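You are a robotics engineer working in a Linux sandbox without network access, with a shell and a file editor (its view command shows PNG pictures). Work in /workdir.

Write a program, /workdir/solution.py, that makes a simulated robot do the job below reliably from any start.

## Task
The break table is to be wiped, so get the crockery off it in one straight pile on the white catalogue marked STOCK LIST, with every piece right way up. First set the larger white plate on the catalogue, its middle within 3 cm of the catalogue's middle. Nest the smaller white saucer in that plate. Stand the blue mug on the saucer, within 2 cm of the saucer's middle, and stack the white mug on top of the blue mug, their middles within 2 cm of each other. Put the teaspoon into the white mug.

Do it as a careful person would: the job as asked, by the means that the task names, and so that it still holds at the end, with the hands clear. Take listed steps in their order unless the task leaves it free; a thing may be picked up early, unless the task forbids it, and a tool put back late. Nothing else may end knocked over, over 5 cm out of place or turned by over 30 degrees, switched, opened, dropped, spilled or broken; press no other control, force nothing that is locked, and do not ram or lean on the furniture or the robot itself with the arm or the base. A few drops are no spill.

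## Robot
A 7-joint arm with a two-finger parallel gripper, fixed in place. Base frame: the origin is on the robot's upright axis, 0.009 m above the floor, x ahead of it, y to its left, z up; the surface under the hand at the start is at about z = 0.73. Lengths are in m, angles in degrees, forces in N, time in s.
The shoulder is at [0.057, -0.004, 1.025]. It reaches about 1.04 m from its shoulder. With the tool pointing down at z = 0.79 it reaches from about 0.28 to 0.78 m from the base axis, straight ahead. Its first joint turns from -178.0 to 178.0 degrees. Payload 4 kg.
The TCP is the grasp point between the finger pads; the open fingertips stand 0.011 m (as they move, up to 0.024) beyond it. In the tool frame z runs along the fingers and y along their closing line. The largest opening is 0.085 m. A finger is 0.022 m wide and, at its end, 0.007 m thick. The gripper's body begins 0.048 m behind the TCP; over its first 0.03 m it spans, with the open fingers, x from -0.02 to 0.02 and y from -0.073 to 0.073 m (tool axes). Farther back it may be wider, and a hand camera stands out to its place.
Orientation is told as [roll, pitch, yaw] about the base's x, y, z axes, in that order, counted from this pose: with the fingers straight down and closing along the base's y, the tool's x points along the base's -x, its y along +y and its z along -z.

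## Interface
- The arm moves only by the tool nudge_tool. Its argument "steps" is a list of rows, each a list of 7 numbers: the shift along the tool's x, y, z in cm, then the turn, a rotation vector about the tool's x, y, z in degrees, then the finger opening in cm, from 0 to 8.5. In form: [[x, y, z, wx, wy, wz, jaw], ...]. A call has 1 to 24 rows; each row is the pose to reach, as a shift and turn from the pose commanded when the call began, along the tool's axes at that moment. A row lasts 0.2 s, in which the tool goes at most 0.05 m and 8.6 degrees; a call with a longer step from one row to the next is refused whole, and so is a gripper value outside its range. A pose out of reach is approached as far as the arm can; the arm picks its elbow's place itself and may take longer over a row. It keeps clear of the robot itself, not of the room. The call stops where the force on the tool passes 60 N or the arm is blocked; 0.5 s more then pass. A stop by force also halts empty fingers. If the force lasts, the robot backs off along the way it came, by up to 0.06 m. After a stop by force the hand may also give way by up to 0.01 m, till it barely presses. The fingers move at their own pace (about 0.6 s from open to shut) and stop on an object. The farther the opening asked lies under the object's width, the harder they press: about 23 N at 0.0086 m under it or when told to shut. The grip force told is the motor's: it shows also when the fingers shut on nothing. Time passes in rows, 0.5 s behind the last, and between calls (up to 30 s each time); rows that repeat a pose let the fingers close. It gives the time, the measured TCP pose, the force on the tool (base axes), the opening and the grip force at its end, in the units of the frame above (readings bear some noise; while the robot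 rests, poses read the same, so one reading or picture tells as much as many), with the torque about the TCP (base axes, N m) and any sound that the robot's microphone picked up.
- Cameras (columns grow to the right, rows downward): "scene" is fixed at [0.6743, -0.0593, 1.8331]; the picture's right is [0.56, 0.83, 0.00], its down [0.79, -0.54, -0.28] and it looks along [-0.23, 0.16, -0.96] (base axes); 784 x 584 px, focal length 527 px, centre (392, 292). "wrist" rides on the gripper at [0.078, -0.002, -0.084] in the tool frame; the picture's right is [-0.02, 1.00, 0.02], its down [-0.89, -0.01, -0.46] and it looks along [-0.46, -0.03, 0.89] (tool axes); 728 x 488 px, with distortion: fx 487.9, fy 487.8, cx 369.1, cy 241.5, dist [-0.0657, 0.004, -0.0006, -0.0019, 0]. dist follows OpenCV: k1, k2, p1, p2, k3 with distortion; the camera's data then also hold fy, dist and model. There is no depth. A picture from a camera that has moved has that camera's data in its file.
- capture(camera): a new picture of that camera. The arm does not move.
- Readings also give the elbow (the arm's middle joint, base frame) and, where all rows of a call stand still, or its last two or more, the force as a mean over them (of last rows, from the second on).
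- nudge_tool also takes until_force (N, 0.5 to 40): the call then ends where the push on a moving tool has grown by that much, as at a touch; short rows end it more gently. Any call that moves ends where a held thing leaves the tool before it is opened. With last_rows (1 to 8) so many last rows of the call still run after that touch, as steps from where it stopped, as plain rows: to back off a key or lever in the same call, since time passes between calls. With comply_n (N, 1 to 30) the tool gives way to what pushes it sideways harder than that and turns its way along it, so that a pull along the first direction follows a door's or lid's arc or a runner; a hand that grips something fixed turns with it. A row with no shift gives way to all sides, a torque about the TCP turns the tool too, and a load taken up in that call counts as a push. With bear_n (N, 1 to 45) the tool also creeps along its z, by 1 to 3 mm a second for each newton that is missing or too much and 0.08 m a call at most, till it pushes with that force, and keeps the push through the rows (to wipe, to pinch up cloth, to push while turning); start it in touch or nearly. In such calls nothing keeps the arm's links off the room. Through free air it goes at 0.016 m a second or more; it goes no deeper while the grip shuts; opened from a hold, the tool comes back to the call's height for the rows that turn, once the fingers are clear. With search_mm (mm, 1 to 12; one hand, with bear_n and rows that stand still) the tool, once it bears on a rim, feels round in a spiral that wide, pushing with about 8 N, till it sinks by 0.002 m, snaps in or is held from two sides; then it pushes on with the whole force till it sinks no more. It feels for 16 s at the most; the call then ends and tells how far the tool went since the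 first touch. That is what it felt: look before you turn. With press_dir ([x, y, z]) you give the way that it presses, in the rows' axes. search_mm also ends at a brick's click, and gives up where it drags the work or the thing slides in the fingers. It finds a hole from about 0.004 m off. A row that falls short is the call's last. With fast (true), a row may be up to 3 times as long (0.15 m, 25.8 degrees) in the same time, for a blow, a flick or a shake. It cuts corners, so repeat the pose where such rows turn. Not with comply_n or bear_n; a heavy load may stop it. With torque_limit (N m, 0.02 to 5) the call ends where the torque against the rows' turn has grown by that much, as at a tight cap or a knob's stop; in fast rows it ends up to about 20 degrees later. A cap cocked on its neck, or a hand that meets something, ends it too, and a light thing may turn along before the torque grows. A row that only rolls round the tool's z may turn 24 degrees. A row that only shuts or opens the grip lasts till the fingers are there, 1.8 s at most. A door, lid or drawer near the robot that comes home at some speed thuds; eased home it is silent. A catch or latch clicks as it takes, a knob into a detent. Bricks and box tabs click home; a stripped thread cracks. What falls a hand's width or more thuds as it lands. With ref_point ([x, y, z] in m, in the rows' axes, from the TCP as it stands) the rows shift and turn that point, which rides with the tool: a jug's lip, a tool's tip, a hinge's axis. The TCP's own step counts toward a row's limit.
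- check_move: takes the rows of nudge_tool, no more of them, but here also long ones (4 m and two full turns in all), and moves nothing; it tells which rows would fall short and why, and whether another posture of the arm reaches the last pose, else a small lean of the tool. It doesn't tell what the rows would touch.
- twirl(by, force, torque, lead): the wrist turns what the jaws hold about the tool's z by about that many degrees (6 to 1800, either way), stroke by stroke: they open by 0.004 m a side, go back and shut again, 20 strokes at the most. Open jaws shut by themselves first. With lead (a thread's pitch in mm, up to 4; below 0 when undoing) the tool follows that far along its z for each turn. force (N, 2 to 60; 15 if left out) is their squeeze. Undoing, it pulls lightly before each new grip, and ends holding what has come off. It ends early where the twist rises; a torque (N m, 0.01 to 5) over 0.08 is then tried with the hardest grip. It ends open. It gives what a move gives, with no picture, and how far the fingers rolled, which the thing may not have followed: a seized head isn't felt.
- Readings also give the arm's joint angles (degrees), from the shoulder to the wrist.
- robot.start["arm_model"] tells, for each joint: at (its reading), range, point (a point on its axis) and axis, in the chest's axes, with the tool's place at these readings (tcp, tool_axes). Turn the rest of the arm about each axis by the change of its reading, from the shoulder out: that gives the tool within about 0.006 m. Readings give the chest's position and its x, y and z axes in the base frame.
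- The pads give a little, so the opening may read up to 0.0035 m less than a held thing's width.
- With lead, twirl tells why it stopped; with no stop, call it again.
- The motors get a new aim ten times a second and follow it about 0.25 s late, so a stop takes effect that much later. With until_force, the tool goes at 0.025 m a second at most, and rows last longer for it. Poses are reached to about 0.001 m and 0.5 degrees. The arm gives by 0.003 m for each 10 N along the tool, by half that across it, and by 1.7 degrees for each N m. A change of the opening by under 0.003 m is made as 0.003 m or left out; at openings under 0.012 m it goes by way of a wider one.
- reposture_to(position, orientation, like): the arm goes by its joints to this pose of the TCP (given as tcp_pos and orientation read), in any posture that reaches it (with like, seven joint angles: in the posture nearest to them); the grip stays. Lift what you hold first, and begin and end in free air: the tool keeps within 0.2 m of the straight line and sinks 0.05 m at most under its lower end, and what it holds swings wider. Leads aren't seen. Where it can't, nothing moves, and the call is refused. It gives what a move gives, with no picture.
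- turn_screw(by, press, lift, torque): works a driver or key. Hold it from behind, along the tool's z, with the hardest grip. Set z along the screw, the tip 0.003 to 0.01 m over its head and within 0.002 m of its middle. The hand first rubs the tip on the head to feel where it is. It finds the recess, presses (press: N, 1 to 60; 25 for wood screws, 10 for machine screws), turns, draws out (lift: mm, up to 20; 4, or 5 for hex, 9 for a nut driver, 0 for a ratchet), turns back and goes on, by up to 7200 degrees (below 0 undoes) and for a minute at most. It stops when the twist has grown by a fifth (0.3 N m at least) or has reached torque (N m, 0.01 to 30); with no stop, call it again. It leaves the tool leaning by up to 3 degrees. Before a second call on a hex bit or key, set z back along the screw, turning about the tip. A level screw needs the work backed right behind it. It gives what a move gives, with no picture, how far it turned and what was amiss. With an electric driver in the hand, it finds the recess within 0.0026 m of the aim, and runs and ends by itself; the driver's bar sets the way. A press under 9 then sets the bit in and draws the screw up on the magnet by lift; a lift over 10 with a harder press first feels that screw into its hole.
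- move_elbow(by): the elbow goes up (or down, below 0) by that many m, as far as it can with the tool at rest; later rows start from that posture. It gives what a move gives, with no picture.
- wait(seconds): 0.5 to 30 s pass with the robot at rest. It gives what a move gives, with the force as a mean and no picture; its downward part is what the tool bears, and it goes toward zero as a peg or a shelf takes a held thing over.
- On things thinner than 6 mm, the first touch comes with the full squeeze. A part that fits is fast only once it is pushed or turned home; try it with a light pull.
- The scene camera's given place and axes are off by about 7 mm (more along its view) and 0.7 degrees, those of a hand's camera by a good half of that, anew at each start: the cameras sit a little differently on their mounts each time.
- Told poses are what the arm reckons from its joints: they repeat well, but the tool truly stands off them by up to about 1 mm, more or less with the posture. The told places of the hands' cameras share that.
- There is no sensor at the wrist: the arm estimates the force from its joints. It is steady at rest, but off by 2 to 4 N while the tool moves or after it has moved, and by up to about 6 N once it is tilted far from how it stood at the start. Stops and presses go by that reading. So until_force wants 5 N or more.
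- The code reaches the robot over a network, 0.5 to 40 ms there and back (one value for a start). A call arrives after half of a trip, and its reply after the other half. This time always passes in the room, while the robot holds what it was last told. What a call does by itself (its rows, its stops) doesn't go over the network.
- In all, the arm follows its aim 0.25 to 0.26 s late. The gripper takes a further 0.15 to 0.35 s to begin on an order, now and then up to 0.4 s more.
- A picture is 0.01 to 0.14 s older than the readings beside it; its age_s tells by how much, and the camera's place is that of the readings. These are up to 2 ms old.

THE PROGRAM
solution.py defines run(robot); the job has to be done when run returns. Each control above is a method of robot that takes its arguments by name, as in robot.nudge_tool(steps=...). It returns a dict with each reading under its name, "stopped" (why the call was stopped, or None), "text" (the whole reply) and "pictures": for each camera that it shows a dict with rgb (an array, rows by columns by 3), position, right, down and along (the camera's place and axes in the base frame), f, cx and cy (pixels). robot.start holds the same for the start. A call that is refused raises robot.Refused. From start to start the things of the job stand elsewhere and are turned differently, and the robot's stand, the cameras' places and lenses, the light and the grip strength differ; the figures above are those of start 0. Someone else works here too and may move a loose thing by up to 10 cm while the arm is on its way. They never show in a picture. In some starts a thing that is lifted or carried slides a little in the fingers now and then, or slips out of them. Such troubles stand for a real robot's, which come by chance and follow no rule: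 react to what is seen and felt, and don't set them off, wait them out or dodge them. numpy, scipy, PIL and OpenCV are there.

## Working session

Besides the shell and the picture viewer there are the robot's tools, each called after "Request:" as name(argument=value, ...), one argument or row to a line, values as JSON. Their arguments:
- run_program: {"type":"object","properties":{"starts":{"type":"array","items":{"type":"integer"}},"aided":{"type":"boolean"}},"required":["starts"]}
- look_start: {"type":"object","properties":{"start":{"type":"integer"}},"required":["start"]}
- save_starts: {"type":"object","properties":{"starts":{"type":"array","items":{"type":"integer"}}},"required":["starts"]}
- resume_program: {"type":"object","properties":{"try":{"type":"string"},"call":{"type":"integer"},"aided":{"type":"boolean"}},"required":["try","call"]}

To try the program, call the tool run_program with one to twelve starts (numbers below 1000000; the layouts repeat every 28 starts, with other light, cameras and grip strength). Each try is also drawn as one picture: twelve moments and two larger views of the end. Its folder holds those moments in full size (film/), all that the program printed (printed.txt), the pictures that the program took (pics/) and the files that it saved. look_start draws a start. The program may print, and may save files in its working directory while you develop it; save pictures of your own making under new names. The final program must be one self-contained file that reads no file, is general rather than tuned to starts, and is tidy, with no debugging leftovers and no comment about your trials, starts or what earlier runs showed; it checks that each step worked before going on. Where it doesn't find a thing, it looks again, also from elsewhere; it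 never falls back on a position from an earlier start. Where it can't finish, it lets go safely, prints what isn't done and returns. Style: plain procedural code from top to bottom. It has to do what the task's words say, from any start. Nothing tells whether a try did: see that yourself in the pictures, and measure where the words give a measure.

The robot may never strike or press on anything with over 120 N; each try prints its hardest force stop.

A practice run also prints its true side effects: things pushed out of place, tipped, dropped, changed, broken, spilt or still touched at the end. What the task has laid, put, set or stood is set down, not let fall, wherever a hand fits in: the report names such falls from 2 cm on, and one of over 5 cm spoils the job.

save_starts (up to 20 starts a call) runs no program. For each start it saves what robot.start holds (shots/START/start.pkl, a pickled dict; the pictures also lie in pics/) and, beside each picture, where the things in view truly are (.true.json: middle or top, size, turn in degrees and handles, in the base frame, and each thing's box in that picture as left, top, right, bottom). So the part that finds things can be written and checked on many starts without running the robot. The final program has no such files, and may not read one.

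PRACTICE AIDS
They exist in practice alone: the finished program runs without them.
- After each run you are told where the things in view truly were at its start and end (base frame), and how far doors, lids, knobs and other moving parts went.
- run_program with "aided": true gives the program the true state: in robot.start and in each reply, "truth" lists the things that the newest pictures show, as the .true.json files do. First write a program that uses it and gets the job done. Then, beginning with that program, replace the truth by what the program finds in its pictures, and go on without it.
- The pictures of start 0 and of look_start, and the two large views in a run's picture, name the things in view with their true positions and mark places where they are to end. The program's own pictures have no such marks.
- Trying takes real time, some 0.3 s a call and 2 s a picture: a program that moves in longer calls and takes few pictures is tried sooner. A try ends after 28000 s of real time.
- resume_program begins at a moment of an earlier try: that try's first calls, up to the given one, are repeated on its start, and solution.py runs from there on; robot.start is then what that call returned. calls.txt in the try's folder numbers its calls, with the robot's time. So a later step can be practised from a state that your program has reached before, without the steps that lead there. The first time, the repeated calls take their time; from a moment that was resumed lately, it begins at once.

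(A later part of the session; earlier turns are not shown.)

```bash
cd /workdir && cat src/40_job.py
```

```text
# ---------------------------------------------------------------- gripping the crockery

DISH_JAW, MUG_JAW, SPOON_JAW = 0.026, 0.03, 0.024
# Per dish: the slope of its brim, and how far it is tipped away from the hand to keep the lower finger off the pile.
BRIM_SLOPE = {"plate": 24.0, "saucer": 20.0}
LAYING_TIP = {"plate": 8.0, "saucer": 11.0}


def brim_grip(dish, degrees, roll, slope, raised=0.0):
    """The pose that pinches a dish's brim at an angle round it, the fingers sloping down into it."""
    axes = dish["axes"] @ hand_axes(degrees + 180, 90 - slope, roll)
    edge = rim_points(dish, np.array([degrees]))[0]
    return edge + (raised - 0.001) * dish["axes"][:, 2] + 0.001 * axes[:, 2], axes


def dish_grips(dish, blocks):
    """Ways to take a dish: the pose before the grip, the grip, the pose in which the dish then hangs, a penalty."""
    natural = BRIM_SLOPE[dish["name"]]
    for degrees in ROUND:
        edge = rim_points(dish, np.array([degrees]))[0]
        low = gaps(edge + 0.02 * unit(dish["centre"] - edge) - 0.03 * UP, blocks) < 0
        plate = world["things"]["plate"]
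        crowded = dish is not plate and np.linalg.norm(rim_points(plate, ROUND) - edge, axis=1).min() < 0.027
        for steeper in (0, 6, 12, 20):
            for roll in (-90, 90):
                place, axes = brim_grip(dish, degrees, roll, natural + steeper, 0.008 * low)
                yield ((place - 0.05 * axes[:, 2], axes), (place, axes), brim_grip(dish, degrees, roll, natural),
                       steeper / 5 + 1.5 * low + 6 * crowded)


def mug_grips(mug, blocks):
    """Ways to take a mug by its wall, clear of its handle; told as for a dish."""
    for degrees in np.arange(45.0, 316.0, 15.0):
        edge = mug["centre"] + 0.037 * size_of(mug) * mug["axes"] @ heading(degrees)
        for lean, roll in ((25, 0), (12, 0), (40, 0), (25, 180), (40, 180), (52, 0), (52, 180)):
            for way in (-90, 90):
                axes = mug["axes"] @ hand_axes(degrees + way, lean, roll)
                place = edge - mug["axes"] @ (0.0105 * np.cos(np.radians(lean)) * UP + 0.003 * heading(degrees + way))
                outer_tip = place + TCP_TO_TIP * axes[:, 2] + 0.02 * mug["axes"] @ heading(degrees)
                if gaps(outer_tip, blocks) > 0.012:
                    yield ((place + 0.06 * mug["axes"][:, 2], axes), (place, axes), (place, axes),
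                           abs(lean - 25) / 15 + roll / 90)


def clear_height(start, end, radius, blocks):
    """How high the lowest point of something that wide has to be to pass from one place to another."""
    path = start + (end - start) * np.linspace(0, 1, 30)[:, None]
    path[:, 2] = world["table"] - 0.1
    tops = [part[3] for part in blocks if gaps(path, [part]).min() < radius + 0.03]
    return max(*tops, world["table"] + 0.085) + 0.028


def shift_into_the_open(points):
    """The least level shift that brings points out from under the catalogue, with a slight lift."""
    catalogue = world["things"]["catalogue"]
    shifts = (np.arange(0, 0.15, 0.01)[:, None, None] * heading(ROUND)).reshape(-1, 3)
    low = points[points[:, 2] < catalogue["centre"][2] - 0.015]
    return shifts[np.argmax((gaps(low + shifts[:, None], blocks_of(catalogue)) > 0.004).all(1))] + 0.008 * UP


def plan_carry(piece, target):
    """The grip, the route and its first posture for standing a piece upright with its foot on a target."""
    name, blocks = piece["name"], obstacles(piece["name"])
    upright = turn(np.cross(piece["axes"][:, 2], UP), tilt_of(piece))
    lowest = min(foot_of(piece)[2], piece["centre"][2] - piece["radius"] * np.sin(np.radians(tilt_of(piece))))
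    shift = shift_into_the_open(rim_points(piece, ROUND))
    clear = clear_height(piece["centre"] + shift, target, max(piece["radius"], 0.08), blocks)
    routes, penalties, holds = [], [], []
    for before, grip, hold, penalty in (mug_grips if is_mug(name) else dish_grips)(piece, blocks):
        if not has_room(grip, blocks, 0.02):
            continue
        sag = 2 * piece["radius"] * np.radians(np.linalg.norm(turn_between(grip[1], hold[1])))
        lifted = grip[0] + np.r_[shift[:2], max(0.035, clear - lowest + sag)], grip[1]
        towards = azimuth(upright @ hold[1][:, 2])
        for side in (0, -25, 25, -50, 50):
            swing = wrap(bearing(target) + side - towards)
            spin = turn(UP, swing) @ upright
            placed = target + height_of(piece) * UP + spin @ (hold[0] - piece["centre"]), spin @ hold[1]
            over = placed[0] + max(0.03, clear - target[2]) * UP, placed[1]
            routes.append([(before[0] + 0.05 * UP, before[1]), before, grip, (grip[0] + shift, grip[1]), lifted, over,
                           (placed[0] + 0.028 * UP, placed[1])])
            penalties.append(penalty + (side / 80) ** 2 + (wrap(towards - bearing(piece["centre"])) / 80) ** 2)
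            holds.append(hold)
    best, posture = best_route(routes, penalties, blocks, 0.02)
    return routes[best], holds[best], posture


def carried(thing, hold):
    """Where a thing is now, if it has gone along with the hand since the hand had that pose."""
    place, axes = tool_pose()
    spin = axes @ hold[1].T
    return dict(thing, centre=place + spin @ (thing["centre"] - hold[0]), axes=spin @ thing["axes"])


def is_holding():
    return arm["jaw"] == 0 and arm["reading"]["opening"] > 0.0012


def pinch(name):
    """Shut the fingers, and see that there is something thin between them."""
    world["taken at"], world["handled"] = tool_pose(), True
    set_jaw(0)
    if not is_holding() or arm["reading"]["opening"] > 0.014:
        raise Trouble(f"the fingers did not get the {name}")
    world["way out"] = []


def carry(thing, hold, route, stride, swing=5.0, **options):
    """Glide with a thing in the hand; if it gets lost on the way, note where to look for it."""
    stopped = glide(route, stride, swing, **options)
    if not is_holding():
        centre = carried(thing, hold)["centre"]
        world["things"][thing["name"]] = dict(thing, centre=np.r_[centre[:2], min(centre[2], thing["centre"][2])])
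        raise Trouble(f"the {thing['name']} slipped out of the fingers")
    if stopped or not has_reached(route[-1]):
        raise Trouble(f"the {thing['name']} did not get where it should ({stopped})")


def take_piece(piece, route, posture):
    """Go to a piece, see that it is still there, and shut the fingers on it."""
    name, (hover, before, grip) = piece["name"], route[:3]
    arm["jaw"] = MUG_JAW if is_mug(name) else DISH_JAW
    travel(hover, posture, obstacles())
    glide([before], 0.02)
    seen = fit_rim([take_view("wrist")], piece, shift=0.002, tilt=1.0)
    if seen["support"][0] < 0.5 or np.linalg.norm(seen["centre"] - piece["centre"]) > 0.005:
        raise Trouble(f"the {name} is no longer where it was")
    learn_from(piece)
    world["way out"] = [before, hover]
    if glide([grip], 0.01, until_force=7.0):
        place, axes = tool_pose()
        short = grip[0] - place
        if np.linalg.norm(short) > (0.006 if is_mug(name) else 0.016):
            raise Trouble(f"the fingers met something on their way to the {name}")
        glide([(place + 0.002 * UP, axes), (place + 0.002 * UP + short * [1, 1, 0], axes)], 0.005)
    pinch(name)


def see_held(piece, hold):
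    """Where a piece in the hand is now."""
    expected = carried(piece, hold)
    views = [take_view(camera) for camera in CAMERAS[:1 if is_mug(piece["name"]) else 2]]
    return fit_held(views, expected) or expected


def aim_piece(piece, hold, target, tip, gap):
    """Bring a held piece's foot to a gap over a target, tipped away from the hand; returns how it is held."""
    piece, hold = see_held(piece, hold), tool_pose()
    place, axes = hold
    wanted = turn(np.cross(UP, axes[:, 2]), tip) @ UP
    spin = Rotation.align_vectors([wanted], [piece["axes"][:, 2]])[0].as_matrix()
    pose = target + gap * UP + spin @ (place - foot_of(piece)), spin @ axes
    above = np.r_[pose[0][:2], max(place[2], pose[0][2])], pose[1]
    carry(piece, hold, [above, pose], 0.005, 3.0, until_force=9.0)
    return piece, hold


def set_down(piece, hold, target):
    """Lower a held piece till it rests on the target, and take the hand away."""
    name = piece["name"]
    if is_mug(name):
        for gap in (0.014, 0.009):
            piece, hold = aim_piece(piece, hold, target, 0.0, gap)
    else:
        piece, hold = aim_piece(piece, hold, target, LAYING_TIP[name], 0.022)
    touched = creep(-0.022 * UP, 0.001) if is_mug(name) else creep(-0.034 * UP, 0.0015)
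    piece = carried(piece, hold) if touched else see_held(piece, hold)
    if not touched and foot_of(piece)[2] < target[2] - 0.007:
        raise Trouble(f"nothing bore the {name}")
    world["things"][name] = piece
    place, axes = tool_pose()
    if is_mug(name):
        set_jaw(0.026)
        glide([(place + 0.07 * UP, axes)], 0.01)
    else:
        upper = axes[:, 1] * np.sign(axes[2, 1])
        lower_tip = place + TCP_TO_TIP * axes[:, 2] - 0.011 * upper
        sink = max(0.0, lower_tip[2] - target[2] - 0.002) if name == "plate" else 0.0
        send([(place + (0.004 * upper - sink * UP) * share, axes) for share in (0, 0.25, 0.5, 0.75, 1, 1)], [0.016] * 6)
        place = tool_pose()[0]
        out = -0.025 * axes[:, 2]
        glide([(place + out * [1, 1, 0.2 if name == "plate" else 1], axes), (place + 2 * out, axes),
               (place + 2.5 * out + 0.05 * UP, axes)], 0.01)
    world["way out"] = []


def move_piece(piece, target):
    route, hold, posture = plan_carry(piece, target)
    take_piece(piece, route, posture)
    carry(piece, hold, route[3:5], 0.015)
    carry(piece, hold, route[5:6], 0.025)
    set_down(piece, hold, target)


# ---------------------------------------------------------------- the spoon

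def plan_spoon(spoon, mug):
    """The route, and its first posture, that takes the spoon by its handle and lowers it bowl first into a mug."""
    routes, penalties = [], []
    tip = shape_points(spoon, 70.0)
    shift = shift_into_the_open(shape_points(spoon, np.array([-70, -35, 0, 46, 46, 70]), [0, 0, 0, -15, 15, 0]))
    for mark in (-22.0, -32.0, -10.0):
        for lean in (0, 12, -12, 24, 36, 48):
            axes = spoon["axes"] @ hand_axes(180, -lean)
            under = spoon["centre"] + spoon["axes"][:, 0] * mark * spoon["size"] / 1000
            place = under - TCP_TO_TIP * axes[:, 2] + 0.011 * abs(np.sin(np.radians(lean))) * UP
            to_tip, high = axes.T @ (tip - place), aloft((place + shift, axes), mug["centre"][2] + 0.09)[0]
            for side in range(-90, 91, 30):
                towards = bearing(mug["centre"]) + side
                dipping = hand_axes(towards, 67 - lean)
                mouth = mug["centre"] - dipping @ to_tip
                inside = mouth - 0.086 * size_of(mug) * UP - 0.013 * heading(towards)
                routes.append([(at, axes) for at in (place + 0.12 * UP, place + 0.03 * UP, place, place + shift, high)]
                              + [(at, dipping) for at in (mouth + 0.04 * UP, mouth + 0.01 * UP, inside)])
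                penalties.append(abs(mark + 22) / 10 + abs(lean) / 12 + (side / 70) ** 2)
    best, posture = best_route(routes, penalties, obstacles("spoon", "white mug"), SPOON_JAW)
    return routes[best], posture


def put_spoon(spoon, mug):
    (hover, before, grip, freed, high, over, mouth, inside), posture = plan_spoon(spoon, mug)
    arm["jaw"] = WIDE_OPEN
    travel(hover, posture, obstacles())
    seen = fit_shape(take_view("wrist"), spoon)
    if seen["support"][0] < 0.5 or np.linalg.norm(seen["centre"] - spoon["centre"]) > 0.006:
        raise Trouble("the spoon is no longer where it was")
    set_jaw(SPOON_JAW)
    world["way out"] = [hover]
    if glide([before], 0.01, until_force=7.0) or not creep(-0.045 * UP, 0.0015):
        raise Trouble("the fingers did not get down to the spoon")
    place, axes = tool_pose()
    if place[2] > grip[0][2] + 0.012:
        raise Trouble("the fingers met something over the spoon")
    send([(place + 0.0015 * UP, axes)])
    hold = tool_pose()
    pinch("spoon")
    carry(spoon, hold, [freed, high], 0.025)
    carry(spoon, hold, [over, mouth], 0.025, 6.0)
    if glide([inside], 0.003, until_force=5.0) and tool_pose()[0][2] > inside[0][2] + 0.04:
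        glide([over], 0.01)
        raise Trouble("the spoon did not go into the mug")
    set_jaw(SPOON_JAW)
    place, axes = tool_pose()
    glide([(place - 0.06 * axes[:, 2] + 0.02 * UP, axes), (place - 0.08 * axes[:, 2] + 0.07 * UP, axes)], 0.012)
    world["things"]["spoon"] = dict(spoon, centre=mug["centre"] + 0.04 * UP)


# ---------------------------------------------------------------- the job

# How far from the middle of its support each piece may stand: what is aimed at, and what will still do.
OFF_MIDDLE = {"plate": (0.02, 0.026), "saucer": (0.018, 0.025), "blue mug": (0.012, 0.017), "white mug": (0.01, 0.016)}


def seat_of(thing):
    """Where the foot of the next piece belongs."""
    if thing["name"] == "catalogue":
        return thing["centre"]
    return thing["centre"] - CROCKERY[thing["name"]]["seat"] * size_of(thing) * thing["axes"][:, 2]


def is_seated(piece, support, strict):
    """Whether a piece stands upright in the middle of its support."""
    return (level_gap(piece["centre"], support["centre"]) < OFF_MIDDLE[piece["name"]][0 if strict else 1]
            and tilt_of(piece) < (6 if strict else 9) and abs(foot_of(piece)[2] - seat_of(support)[2]) < 0.01)


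def find_catalogue():
    """Find the catalogue: by its outline once that is known, else by its lettering."""
    known = world["things"].get("catalogue", {})
    catalogue = "outline" in known and follow_outline(look(known["centre"], 0.33, 25), known)
    if not catalogue:
        catalogue = locate("catalogue")
        catalogue["outline"] = outline_of(catalogue["views"][0], catalogue)
    world["things"]["catalogue"] = catalogue


def is_in_place(step, strict):
    """Look whether that thing of the pile is where it belongs."""
    name, things = PILE[step], world["things"]
    if name == "catalogue":
        find_catalogue()
        return True
    if name == "spoon":
        mug = things["white mug"]
        return is_near(name, "white mug", 0.1) and floor_sparkle(look(mug["centre"], 0.25, 22), mug) > 0.05
    if name == "blue mug" and is_near("white mug", name, 0.03):
        return is_seated(things[name], things["saucer"], strict)
    piece = locate(name)
    if name == "plate" and is_near(name, "catalogue", 0.12):
        things["catalogue"] = follow_outline(piece["views"][0], things["catalogue"]) or things["catalogue"]
    return is_seated(piece, things[PILE[step - 1]], strict)


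def is_near(name, other, distance):
    things = world["things"]
    return name in things and level_gap(things[name]["centre"], things[other]["centre"]) < distance


def free_spot():
    """The roomiest place on the table amid those where the things stood at first."""
    corners = world["first places"]
    spots = np.random.default_rng(0).dirichlet(np.full(len(corners), 0.4), 600) @ corners
    spots[:, 2] = world["table"]
    return spots[np.argmax(gaps(spots, obstacles()[1:]))]


def put_in_place(step, moved):
    """Bring that thing of the pile to its place, or first set aside one of the moved pieces that is in its way."""
    name, things = PILE[step], world["things"]
    in_the_way = [later for later in PILE[step + 1:-1] if later in moved and is_near(later, "catalogue", 0.13)]
    if in_the_way:
        move_piece(locate(in_the_way[-1]), free_spot())
    elif name == "spoon":
        put_spoon(locate(name), things["white mug"])
    else:
        move_piece(things[name], seat_of(things[PILE[step - 1]]))


def let_go():
    """Put back whatever the hand still holds, and take the hand out of the way."""
    if is_holding() and np.linalg.norm(tool_pose()[0] - world["taken at"][0]) > 0.005:
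        (here, held), (place, axes) = tool_pose(), world["taken at"]
        height = max(here[2] + 0.04, place[2] + 0.02)
        glide([(np.r_[here[:2], height], held), (np.r_[place[:2], height], axes)], 0.02, 5.0)
        glide([(place + 0.02 * UP, axes)], 0.005, until_force=7.0)
        creep(-0.03 * UP, 0.0015)
        world["way out"] = [(place - 0.05 * axes[:, 2], axes)]
    if arm["jaw"] == 0:
        set_jaw(0.022)
    if world["way out"]:
        glide(world["way out"], 0.012)
    world["way out"] = []


def run(robot):
    learn_arm(robot)
    forget_measures()
    world.update({"table": tool_pose()[0][2] - 0.36, "things": {}, "clutter": np.zeros((0, 3)), "way out": [],
                  "setbacks": 0, "handled": False})
    step, tries, setbacks, mishap = 0, Counter(), Counter(), False
    while step < len(PILE) and setbacks[PILE[step]] < 6:
        name = PILE[step]
        world["setbacks"] = setbacks[name]
        try:
            if "first places" not in world:
                survey()
            in_place = is_in_place(step, strict=tries[name] < 3 and not any(tries[later] for later in PILE[step + 1:]))
            # Whatever went amiss in the hand may have shifted the pile: go over it again from below.
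            doubtful = world["handled"] and (mishap or not in_place or name == "spoon")
            world["handled"] = mishap = False
            if doubtful:
                step = PILE.index("white mug") if name == "spoon" else 0
            elif in_place:
                step += 1
            elif tries[name] < 7:
                tries[name] += 1
                put_in_place(step, set(tries))
            else:
                break
        except (Trouble, robot.Refused, ValueError, cv2.error) as trouble:
            print(f"Setback with the {name}: {trouble}")
            setbacks[name] += 1
            mishap = True
            let_go()
    glide([aloft(tool_pose())])
    print("Done." if step == len(PILE) else "Not done, not in place: " + ", ".join(PILE[max(step, 1):]))
```

```bash
cd /workdir && cat src/20_vision.py
```

```text
# ---------------------------------------------------------------- cameras

CAMERAS = ("wrist", "scene")
# How far the cameras may sit off their told place (m) and axes (rad).
MOUNT_DOUBT = np.repeat([0.004, 0.007, 0.008, 0.012], 3)


def forget_measures():
    """Start afresh on how the cameras sit and how large the pieces are."""
    arm["mounts"], arm["mount spread"], world["sizes"] = np.zeros(12), np.diag(MOUNT_DOUBT), {}


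def camera_pose(view, mounts=None):
    """Place and axes (right, down, along) of a view's camera, corrected for how it sits on its mount."""
    error = (arm["mounts"] if mounts is None else mounts).reshape(2, 6)[CAMERAS.index(view["camera"])]
    return view["position"] + view["axes"] @ error[:3], view["axes"] @ cv2.Rodrigues(error[3:])[0]


def project(view, points, mounts=None):
    place, axes = camera_pose(view, mounts)
    local = (points - place) @ axes
    depth = np.maximum(local[..., 2], 0.005)
    x, y = local[..., 0] / depth, local[..., 1] / depth
    k1, k2, p1, p2, k3 = view.get("dist", np.zeros(5))
    r2 = np.minimum(x * x + y * y, 1.6)
    gain = 1 + r2 * (k1 + r2 * (k2 + r2 * k3)) + 2 * p1 * np.clip(y, -1, 1) + 2 * p2 * np.clip(x, -1, 1)
    return np.stack([view["cx"] + view["f"] * (x * gain + p2 * r2),
                     view["cy"] + view.get("fy", view["f"]) * (y * gain + p1 * r2)], -1)


def pixels_per_metre(view, point):
    return view["f"] / max((point - view["position"]) @ view["along"], 0.03)


def sample(image, pixels):
    """Values of an image at pixel places; zero outside it."""
    flat = pixels.reshape(-1, pixels.shape[-2], 2).astype(np.float32)
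    return cv2.remap(image, flat, None, cv2.INTER_LINEAR).reshape(pixels.shape[:-1] + image.shape[2:])


def robot_free_mask(view):
    """1 where the picture is not covered by the robot itself."""
    free = np.ones(view["rgb"].shape[:2], np.float32)
    cv2.rectangle(free, (0, 0), (free.shape[1] - 1, free.shape[0] - 1), 0, 6)
    place, axes = tool_pose()
    side = arm["reading"]["opening"] / 2
    tip = TCP_TO_TIP - 0.012 * (2 * side / WIDE_OPEN) ** 2
    finger = [(0.013, side - 0.001, tip + 0.003), (0.013, side + 0.012, tip + 0.003),
              (0.013, side - 0.001, -0.04), (0.013, side + 0.024, -0.04)]
    links = [(0.021, side, tip - 0.036), (0.021, side + 0.034, tip - 0.042), (0.021, 0, -0.06), (0.021, 0.08, -0.06)]
    for part in (finger, links):
        for sign in (-1, 1):
            corners = np.array([(edge * x, sign * y, z) for x, y, z in part for edge in (-1, 1)])
            cv2.fillConvexPoly(free, cv2.convexHull(project(view, place + corners @ axes.T).astype(np.int32)), 0)
    if view["camera"] == "scene":
        joints = forward(joints_now()[None])[2][0]
        balls = [(place + axes @ ball[:3], ball[3]) for ball in hand_balls(2 * side)]
        balls += [(a + (b - a) * share, 0.056) for a, b in zip(joints, joints[1:6]) for share in np.linspace(0, 1, 8)]
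        for centre, radius in balls:
            column, row = project(view, centre)
            cv2.circle(free, (int(column), int(row)), int(radius * pixels_per_metre(view, centre)), 0, -1)
    return free


def take_view(camera):
    """A new picture, with what the searches need of it."""
    view = dict(arm["robot"].capture(camera=camera)["pictures"][camera], camera=camera, slopes={})
    view["axes"] = Rotation.from_matrix(np.column_stack([view["right"], view["down"], view["along"]])).as_matrix()
    colour = cv2.GaussianBlur(view["rgb"].astype(np.float32), (0, 0), 0.9) + 25
    view["light"] = np.log(colour[..., :2].mean(2))
    tint = np.log(colour[..., [0, 2]] / colour[..., [1, 0]])
    tint -= np.median(tint[view["light"] >= np.percentile(view["light"], 60)], axis=0)
    view["red"], view["blue"] = tint[..., 0].copy(), tint[..., 1].copy()
    view["grey"] = ((view["red"] < 0.4) & (view["blue"] < 0.22)).astype(np.float32)
    view["free"] = robot_free_mask(view)
    view["grain"] = max(0.004, float(np.percentile(np.linalg.norm(gradient(view["light"]), axis=2), 35)))
    return view


# ---------------------------------------------------------------- image measures

def gradient(image):
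    return np.dstack([cv2.Sobel(image, cv2.CV_32F, 1, 0), cv2.Sobel(image, cv2.CV_32F, 0, 1)]) / 8


def edge_field(image, faint):
    """Gradient vectors, of length near 1 on any edge well above the faint level."""
    slope = gradient(image)
    return slope / np.sqrt((slope ** 2).sum(2, keepdims=True) + np.float32(faint ** 2))


def edge_agreement(view, points, outward, blur):
    """Per outline point: how clearly the picture brightens outwards there (-1 to 1), and whether it shows."""
    if blur not in view["slopes"]:
        smooth = cv2.GaussianBlur(view["light"], (0, 0), blur)
        view["slopes"][blur] = edge_field(smooth, 3 * view["grain"] / (0.5 + blur))
    pixels = project(view, points)
    along = np.gradient(pixels, axis=-2)
    normal = unit(along[..., ::-1] * [1, -1])
    normal *= np.sign((normal * (project(view, points + 0.001 * outward) - pixels)).sum(-1, keepdims=True))
    slope = sample(view["slopes"][blur], pixels)
    return (slope * normal).sum(-1) ** 3 / ((slope ** 2).sum(-1) + 1e-6), sample(view["free"], pixels)


def plane_pixels(view, origin, axes, half, step):
    """Where a view shows the points of a square grid in the x-y plane of the axes."""
    ticks = np.arange(-half, half + 1) * step
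    return project(view, origin + ticks[None, :, None] * axes[:, 0] + ticks[:, None, None] * axes[:, 1])


def plane_view(view, image, origin, axes, half, step):
    """An image resampled on such a grid, and where that is seen."""
    pixels = plane_pixels(view, origin, axes, half, step)
    return sample(image, pixels), sample(view["free"], pixels) > 0.99


def shrunk(view, image, point, step):
    """An image smoothed for being resampled in steps of that size near a point."""
    blur = 0.45 * step * pixels_per_metre(view, point)
    return cv2.GaussianBlur(image, (0, 0), blur) if blur > 0.8 else image


def plane_edges(view, origin, axes, half, step):
    """The edge field of a view, resampled on a square in the x-y plane of the axes."""
    flat, seen = plane_view(view, shrunk(view, view["light"], origin, step), origin, axes, half, step)
    return edge_field(flat, 3.5 * view["grain"]) * cv2.erode(seen.astype(np.float32), None)[..., None]


def line_field(view, blur):
    """How densely, and in which direction, thin edges run through a picture: their normals at twice the angle."""
    slope = (gradient(view["light"]) * (20 / view["grain"])).astype(np.int16)
    crests = cv2.Canny(slope[..., 0].copy(), slope[..., 1].copy(), 30, 50, L2gradient=True) > 0
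    x, y = np.moveaxis(edge_field(view["light"], 3 * view["grain"]) * crests[..., None], 2, 0)
    return cv2.GaussianBlur(np.dstack([x * x - y * y, 2 * x * y]), (0, 0), blur) * np.float32(2.5 * blur)


def plane_lines(view, lines, origin, axes, half, step):
    """A line field, resampled on a square in the x-y plane of the axes."""
    pixels = plane_pixels(view, origin, axes, half, step)
    field = sample(lines, pixels) @ [1, 1j] * (sample(view["free"], pixels) > 0.99)
    along_y, along_x = ((change * np.sqrt(field).conj()).real for change in np.gradient(pixels @ [1, 1j]))
    field = np.tanh(np.abs(field) / 1.5) * np.exp(2j * np.arctan2(along_y, along_x))
    return np.dstack([field.real, field.imag]).astype(np.float32)


def polish(score, start, spread, rounds=12, count=160):
    """Parameters near the start that maximise a score, by narrowing random trials."""
    random = np.random.default_rng(0)
    best, root = np.array(start, float), np.diag(spread)
    for _ in range(rounds):
        trials = np.vstack([best, best + random.standard_normal((count, len(best))) @ root.T])
        leaders = trials[np.argsort(-score(trials))[:count // 8]]
        scatter = (leaders - best).T @ (leaders - best) / len(leaders)
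        root = np.linalg.cholesky(0.75 * scatter + 0.15 * root @ root.T)
        best = leaders[:3].mean(0)
    return best


# ---------------------------------------------------------------- rims of the crockery

# Usual proportions; the true size of each piece is measured. "edges" tells at which distances from the
# rim's line the picture brightens (+) or darkens (-) outwards, "seat" how far under the rim the next piece stands.
CROCKERY = {
    "plate": dict(radius=0.1002, height=0.020, seat=0.014, edges=[(0.0, -1.0)]),
    "saucer": dict(radius=0.0752, height=0.020, seat=0.014, edges=[(0.0, -1.0)]),
    "blue mug": dict(radius=0.0374, height=0.095, seat=0.003, edges=[(-0.0014, 0.4), (0.0014, -0.6)]),
    "white mug": dict(radius=0.0382, height=0.095, seat=0.003, edges=[(-0.002, 0.7), (0.002, -0.3)]),
}
# The dark line round the floor inside a mug.
MUG_FLOOR = dict(radius=0.0315, depth=0.081, edges=[(-0.0009, -0.7), (0.0009, 0.7)])


def is_mug(name):
    return name.endswith("mug")


def size_of(piece):
    return piece["radius"] / CROCKERY[piece["name"]]["radius"]


def height_of(piece):
    return CROCKERY[piece["name"]]["height"] * size_of(piece)


def foot_of(piece):
    return piece["centre"] - piece["axes"][:, 2] * height_of(piece)


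def tilt_of(thing):
    return float(np.degrees(np.arccos(np.clip(thing["axes"][2, 2], -1, 1))))


def new_piece(name, centre, axes, radius):
    """A piece of crockery: the middle of its rim, and axes with z out of its mouth and x towards any handle."""
    return dict(name=name, centre=centre, axes=axes, radius=radius, oval=np.zeros(2))


def rim_points(piece, degrees, floor=False):
    """Points round the rim of a piece, or round its floor."""
    radius, depth = (MUG_FLOOR["radius"], MUG_FLOOR["depth"]) if floor else (CROCKERY[piece["name"]]["radius"], 0.0)
    points = heading(degrees) * radius * (1 + heading(2 * degrees)[:, :2] @ piece["oval"])[:, None] - depth * UP
    return piece["centre"] + size_of(piece) * points @ piece["axes"].T


def seen_through_mouth(view, mug, points):
    """Whether the camera can look at these points inside a mug."""
    eye, points = ((place - mug["centre"]) @ mug["axes"] for place in (view["position"], points))
    crossing = eye + (points - eye) * eye[2] / np.maximum(eye[2] - points[..., 2:], 1e-6)
    return np.linalg.norm(crossing, axis=-1) < 0.88 * mug["radius"]


def ring_template(cells):
    """What the line field looks like round a circle that is that many cells in radius."""
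    ticks = np.arange(-int(cells) - 1, int(cells) + 2)
    offset = ticks + 1j * ticks[:, None]
    ring = np.maximum(0, 1 - np.abs(np.abs(offset) - cells)) * np.exp(2j * np.angle(offset))
    return (np.dstack([ring.real, ring.imag]) / np.abs(ring).sum()).astype(np.float32)


def rim_candidates(view, name, radius, around, span, heights, attitudes):
    """Likely rims within a span of a place, between two heights, for the given axes; the best first."""
    step = radius / 20
    half = int((span + 1.2 * radius) / step)
    lines = line_field(view, max(0.8, 0.5 * step * pixels_per_metre(view, around)))
    eye = camera_pose(view)[0]
    nearer = (eye[2] - around[2]) / np.maximum(eye[2] - np.array(heights), 0.05)
    sizes = np.arange(radius / step * nearer[0], min(radius / step * nearer[1], 0.85 * half) + 0.5, 0.7)
    templates = [ring_template(cells) for cells in sizes]
    found = []
    for axes in attitudes:
        if unit(eye - around) @ axes[:, 2] < 0.35:
            continue
        field = plane_lines(view, lines, around, axes, half, step)
        for cells, template in zip(sizes, templates):
            match = cv2.matchTemplate(field, template, cv2.TM_CCORR)
            for _ in range(2):
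                _, score, _, spot = cv2.minMaxLoc(match)
                cv2.circle(match, spot, int(cells / 2), 0, -1)
                middle = around + axes[:, :2] @ (np.array(spot) + len(template) // 2 - half) * step
                centre = eye + (middle - eye) * radius / (cells * step)
                if score > 0.13 and heights[0] - 0.015 < centre[2] < heights[1] + 0.015:
                    found.append((score, new_piece(name, centre, axes, radius)))
    distinct = []
    for _, piece in sorted(found, key=lambda entry: -entry[0])[:300]:
        if all(np.linalg.norm(piece["centre"] - other["centre"]) > radius / 4
               or piece["axes"][:, 2] @ other["axes"][:, 2] < 0.85 for other in distinct):
            distinct.append(piece)
    return distinct[:6]


def rim_edges(view, piece, floor, mounts, nudge, reach):
    """Where a picture shows a rim or floor within some pixels of its expected line, and how much of it is in view."""
    degrees = np.arange(0.0, 360.0, 3.0)
    points = rim_points(piece, degrees, floor) + nudge
    pixels = project(view, points, mounts)
    along = unit(np.roll(pixels, -1, 0) - np.roll(pixels, 1, 0))
    normal = along[:, ::-1] * [1, -1]
    normal *= np.sign((normal * (pixels - project(view, points.mean(0), mounts))).sum(1, keepdims=True))
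    zoom = view["f"] / np.maximum((points - view["position"]) @ view["along"], 0.03)
    offsets = np.arange(-reach, reach + 0.1, 0.25)
    response = np.zeros((len(degrees), len(offsets)))
    for shift, weight in (MUG_FLOOR if floor else CROCKERY[piece["name"]])["edges"]:
        line = pixels[:, None] + (offsets + shift * zoom[:, None])[..., None] * normal[:, None]
        width = np.maximum(0.8, (0.0008 if floor else 0.0004) * zoom)[:, None, None] * normal[:, None]
        rise = np.mean([sample(view["light"], line + aside * along[:, None] + width)
                        - sample(view["light"], line + aside * along[:, None] - width)
                        for aside in (-3, -1.5, 0, 1.5, 3)], 0)
        response += weight * np.arcsinh(rise / (3 * view["grain"]))
    response *= sample(view["free"], pixels[:, None] + offsets[:, None] * normal[:, None]) > 0.99
    best = np.argmax(response * (1 - 0.4 * (offsets / reach) ** 2), 1)
    shown = (sample(view["free"], pixels) > 0.99) & (not floor or seen_through_mouth(view, piece, points))
    good = shown & (response[np.arange(len(best)), best] > 0.5)
    return (degrees[good], (pixels + offsets[best, None] * normal)[good], normal[good]), int(shown.sum())


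def fit_rim(views, start, shift=0.05, tilt=2.0, size=0.004, pivot=None, reach=10.0, floor=False):
    """Fit a rim, and with it the cameras' mounts, to the edges in some views; for a mug also its floor, if asked.

    shift (m), tilt (degrees, about the pivot) and size (a share) tell how far off the start may be.
    The result's "support" is, per view and line, the share of the visible line that lies on an edge.
    """
    pivot = start["centre"] if pivot is None else pivot
    lines = [(k, on_floor) for on_floor in (False, True)[:1 + floor] for k in range(len(views))]
    slack = [0.7 + 0.0003 * pixels_per_metre(views[k], start["centre"]) for k, _ in lines]

    def unpack(x):
        spin = cv2.Rodrigues(x[3:6] * np.radians(tilt))[0]
        piece = dict(start, centre=pivot + spin @ (start["centre"] - pivot) + x[:3] * shift, axes=spin @ start["axes"],
                     radius=start["radius"] * (1 + x[6] * size), oval=start["oval"] + x[7:9] * 0.003)
        return piece, arm["mounts"] + arm["mount spread"] @ x[9:21], x[21:].reshape(-1, 3) * 0.0005

    def edges_near(x, width):
        piece, mounts, nudges = unpack(x)
        return [rim_edges(views[k], piece, on_floor, mounts, nudges[k], width * px)
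                for (k, on_floor), px in zip(lines, slack)]

    def misses(x):
        piece, mounts, nudges = unpack(x)
        return [((project(views[k], rim_points(piece, degrees, on_floor) + nudges[k], mounts) - pixels) * normal).sum(1)
                / px for (k, on_floor), px, ((degrees, pixels, normal), _) in zip(lines, slack, edges)]

    x = np.zeros(21 + 3 * len(views))
    for width in np.geomspace(reach, 2.5, 7):
        edges = edges_near(x, width)
        miss = np.concatenate(misses(x))
        jacobian = np.column_stack([(np.concatenate(misses(x + 1e-3 * e)) - miss) / 1e-3 for e in np.eye(len(x))])
        change = np.zeros(len(x))
        for scale in (0.6, 0.4, 0.25, 0.25):
            weighted = jacobian.T / (1 + ((miss + jacobian @ change) / (scale * width)) ** 2) ** 2
            knowledge = weighted @ jacobian + np.eye(len(x))
            change = -np.linalg.solve(knowledge, weighted @ miss + x)
        x += change
    piece, piece["mounts"], _ = unpack(x)
    piece["mount spread"] = arm["mount spread"] @ np.linalg.cholesky(np.linalg.inv(knowledge)[9:21, 9:21])
    edges = edges_near(x, 3.5)
    piece["support"] = np.array([(np.abs(miss) < 1).sum() / max(edge[1], 40) for miss, edge in zip(misses(x), edges)])
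    piece["surprise"] = float(np.linalg.norm(x[9:]))
    return piece


def colour_fits(view, piece):
    """Whether the picture has the piece's colour along its rim."""
    degrees = np.arange(0.0, 360.0, 6.0)
    shares, limit = ((1.05, 1.08, 1.11), 0.14) if is_mug(piece["name"]) else ((0.9,), 0.25)
    pixels = np.array([project(view, rim_points(dict(piece, radius=piece["radius"] * s), degrees)) for s in shares])
    shown = sample(view["free"], pixels).min(0) > 0.99
    if shown.sum() < 12:
        return False
    blue = np.percentile(sample(view["blue"], pixels).max(0)[shown], 65) > limit
    red = np.median(sample(view["red"], pixels)[:, shown]) > 0.25
    return not red and blue == (piece["name"] == "blue mug")


def find_rims(view, name, radius, around, span, heights, attitudes=(np.eye(3),), tilt=3.0):
    """The rims of that kind that one view shows, the clearest first."""
    fits = [fit_rim([view], piece, tilt=tilt, reach=6.0)
            for piece in rim_candidates(view, name, radius, around, span, heights, attitudes)]
    fits = [piece for piece in fits if piece["support"][0] > 0.55 and colour_fits(view, piece)
            and heights[0] - 0.015 < piece["centre"][2] < heights[1] + 0.015]
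    return sorted(fits, key=lambda piece: -piece["support"][0])


def find_handle(views, mug):
    """The mug's axes, turned so that x points to its handle."""
    degrees = np.arange(0.0, 360.0, 2.0)
    out = heading(degrees) @ mug["axes"].T
    across = np.cross(mug["axes"][:, 2], out)[:, None]
    reach = np.linspace(0.044, 0.072, 15) * size_of(mug)
    depth = np.interp(reach, [0.04, 0.055, 0.066, 0.074], [0.019, 0.018, 0.024, 0.038])
    spine = mug["centre"] + out[:, None] * reach[:, None] - depth[:, None] * mug["axes"][:, 2]
    score = np.zeros(len(degrees))
    for view in views:
        if mug["name"] == "blue mug":
            score += np.clip(sample(view["blue"], project(view, spine)), 0, 0.4).mean(1)
        sides = []
        for sign in (-1, 1):
            rises = [edge_agreement(view, spine + sign * half * across, sign * across, 1.2)
                     for half in (0.005, 0.006, 0.007)]
            sides.append(np.max([(np.abs(rise) * shown).mean(1) for rise, shown in rises], 0))
        score += np.minimum(*sides) + 0.3 * np.maximum(*sides)
    return mug["axes"] @ turn(UP, degrees[np.argmax(score)])


def fit_held(views, expected):
    """Fit a piece in the hand, which may have slid or swung between the pads; None if it doesn't show."""
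    place, axes = tool_pose()
    pivot, random, fits = place + 0.012 * axes[:, 2], np.random.default_rng(0), []
    for doubt in np.minimum(np.arange(24) / 6, 1.3):
        spin = Rotation.from_rotvec(axes @ random.normal(0, [0.04, 0.16, 0.04]) * doubt).as_matrix()
        slide = axes @ random.normal([0, 0, 0.002], [0.004, 0.001, 0.004]) * doubt
        start = dict(expected, centre=pivot + slide + spin @ (expected["centre"] - pivot), axes=spin @ expected["axes"])
        fits.append(fit_rim(views, start, 0.005, 8.0, 0.002, pivot, 14.0, is_mug(expected["name"])))
        if len(fits) > 2 and any(fit["support"][0] > 0.88 and fit["support"][-1] > 0.55 for fit in fits):
            break
    best = max(fits, key=lambda piece: piece["support"][0] + 0.3 * piece["support"][-1])
    return best if best["support"][0] > 0.65 else None
```

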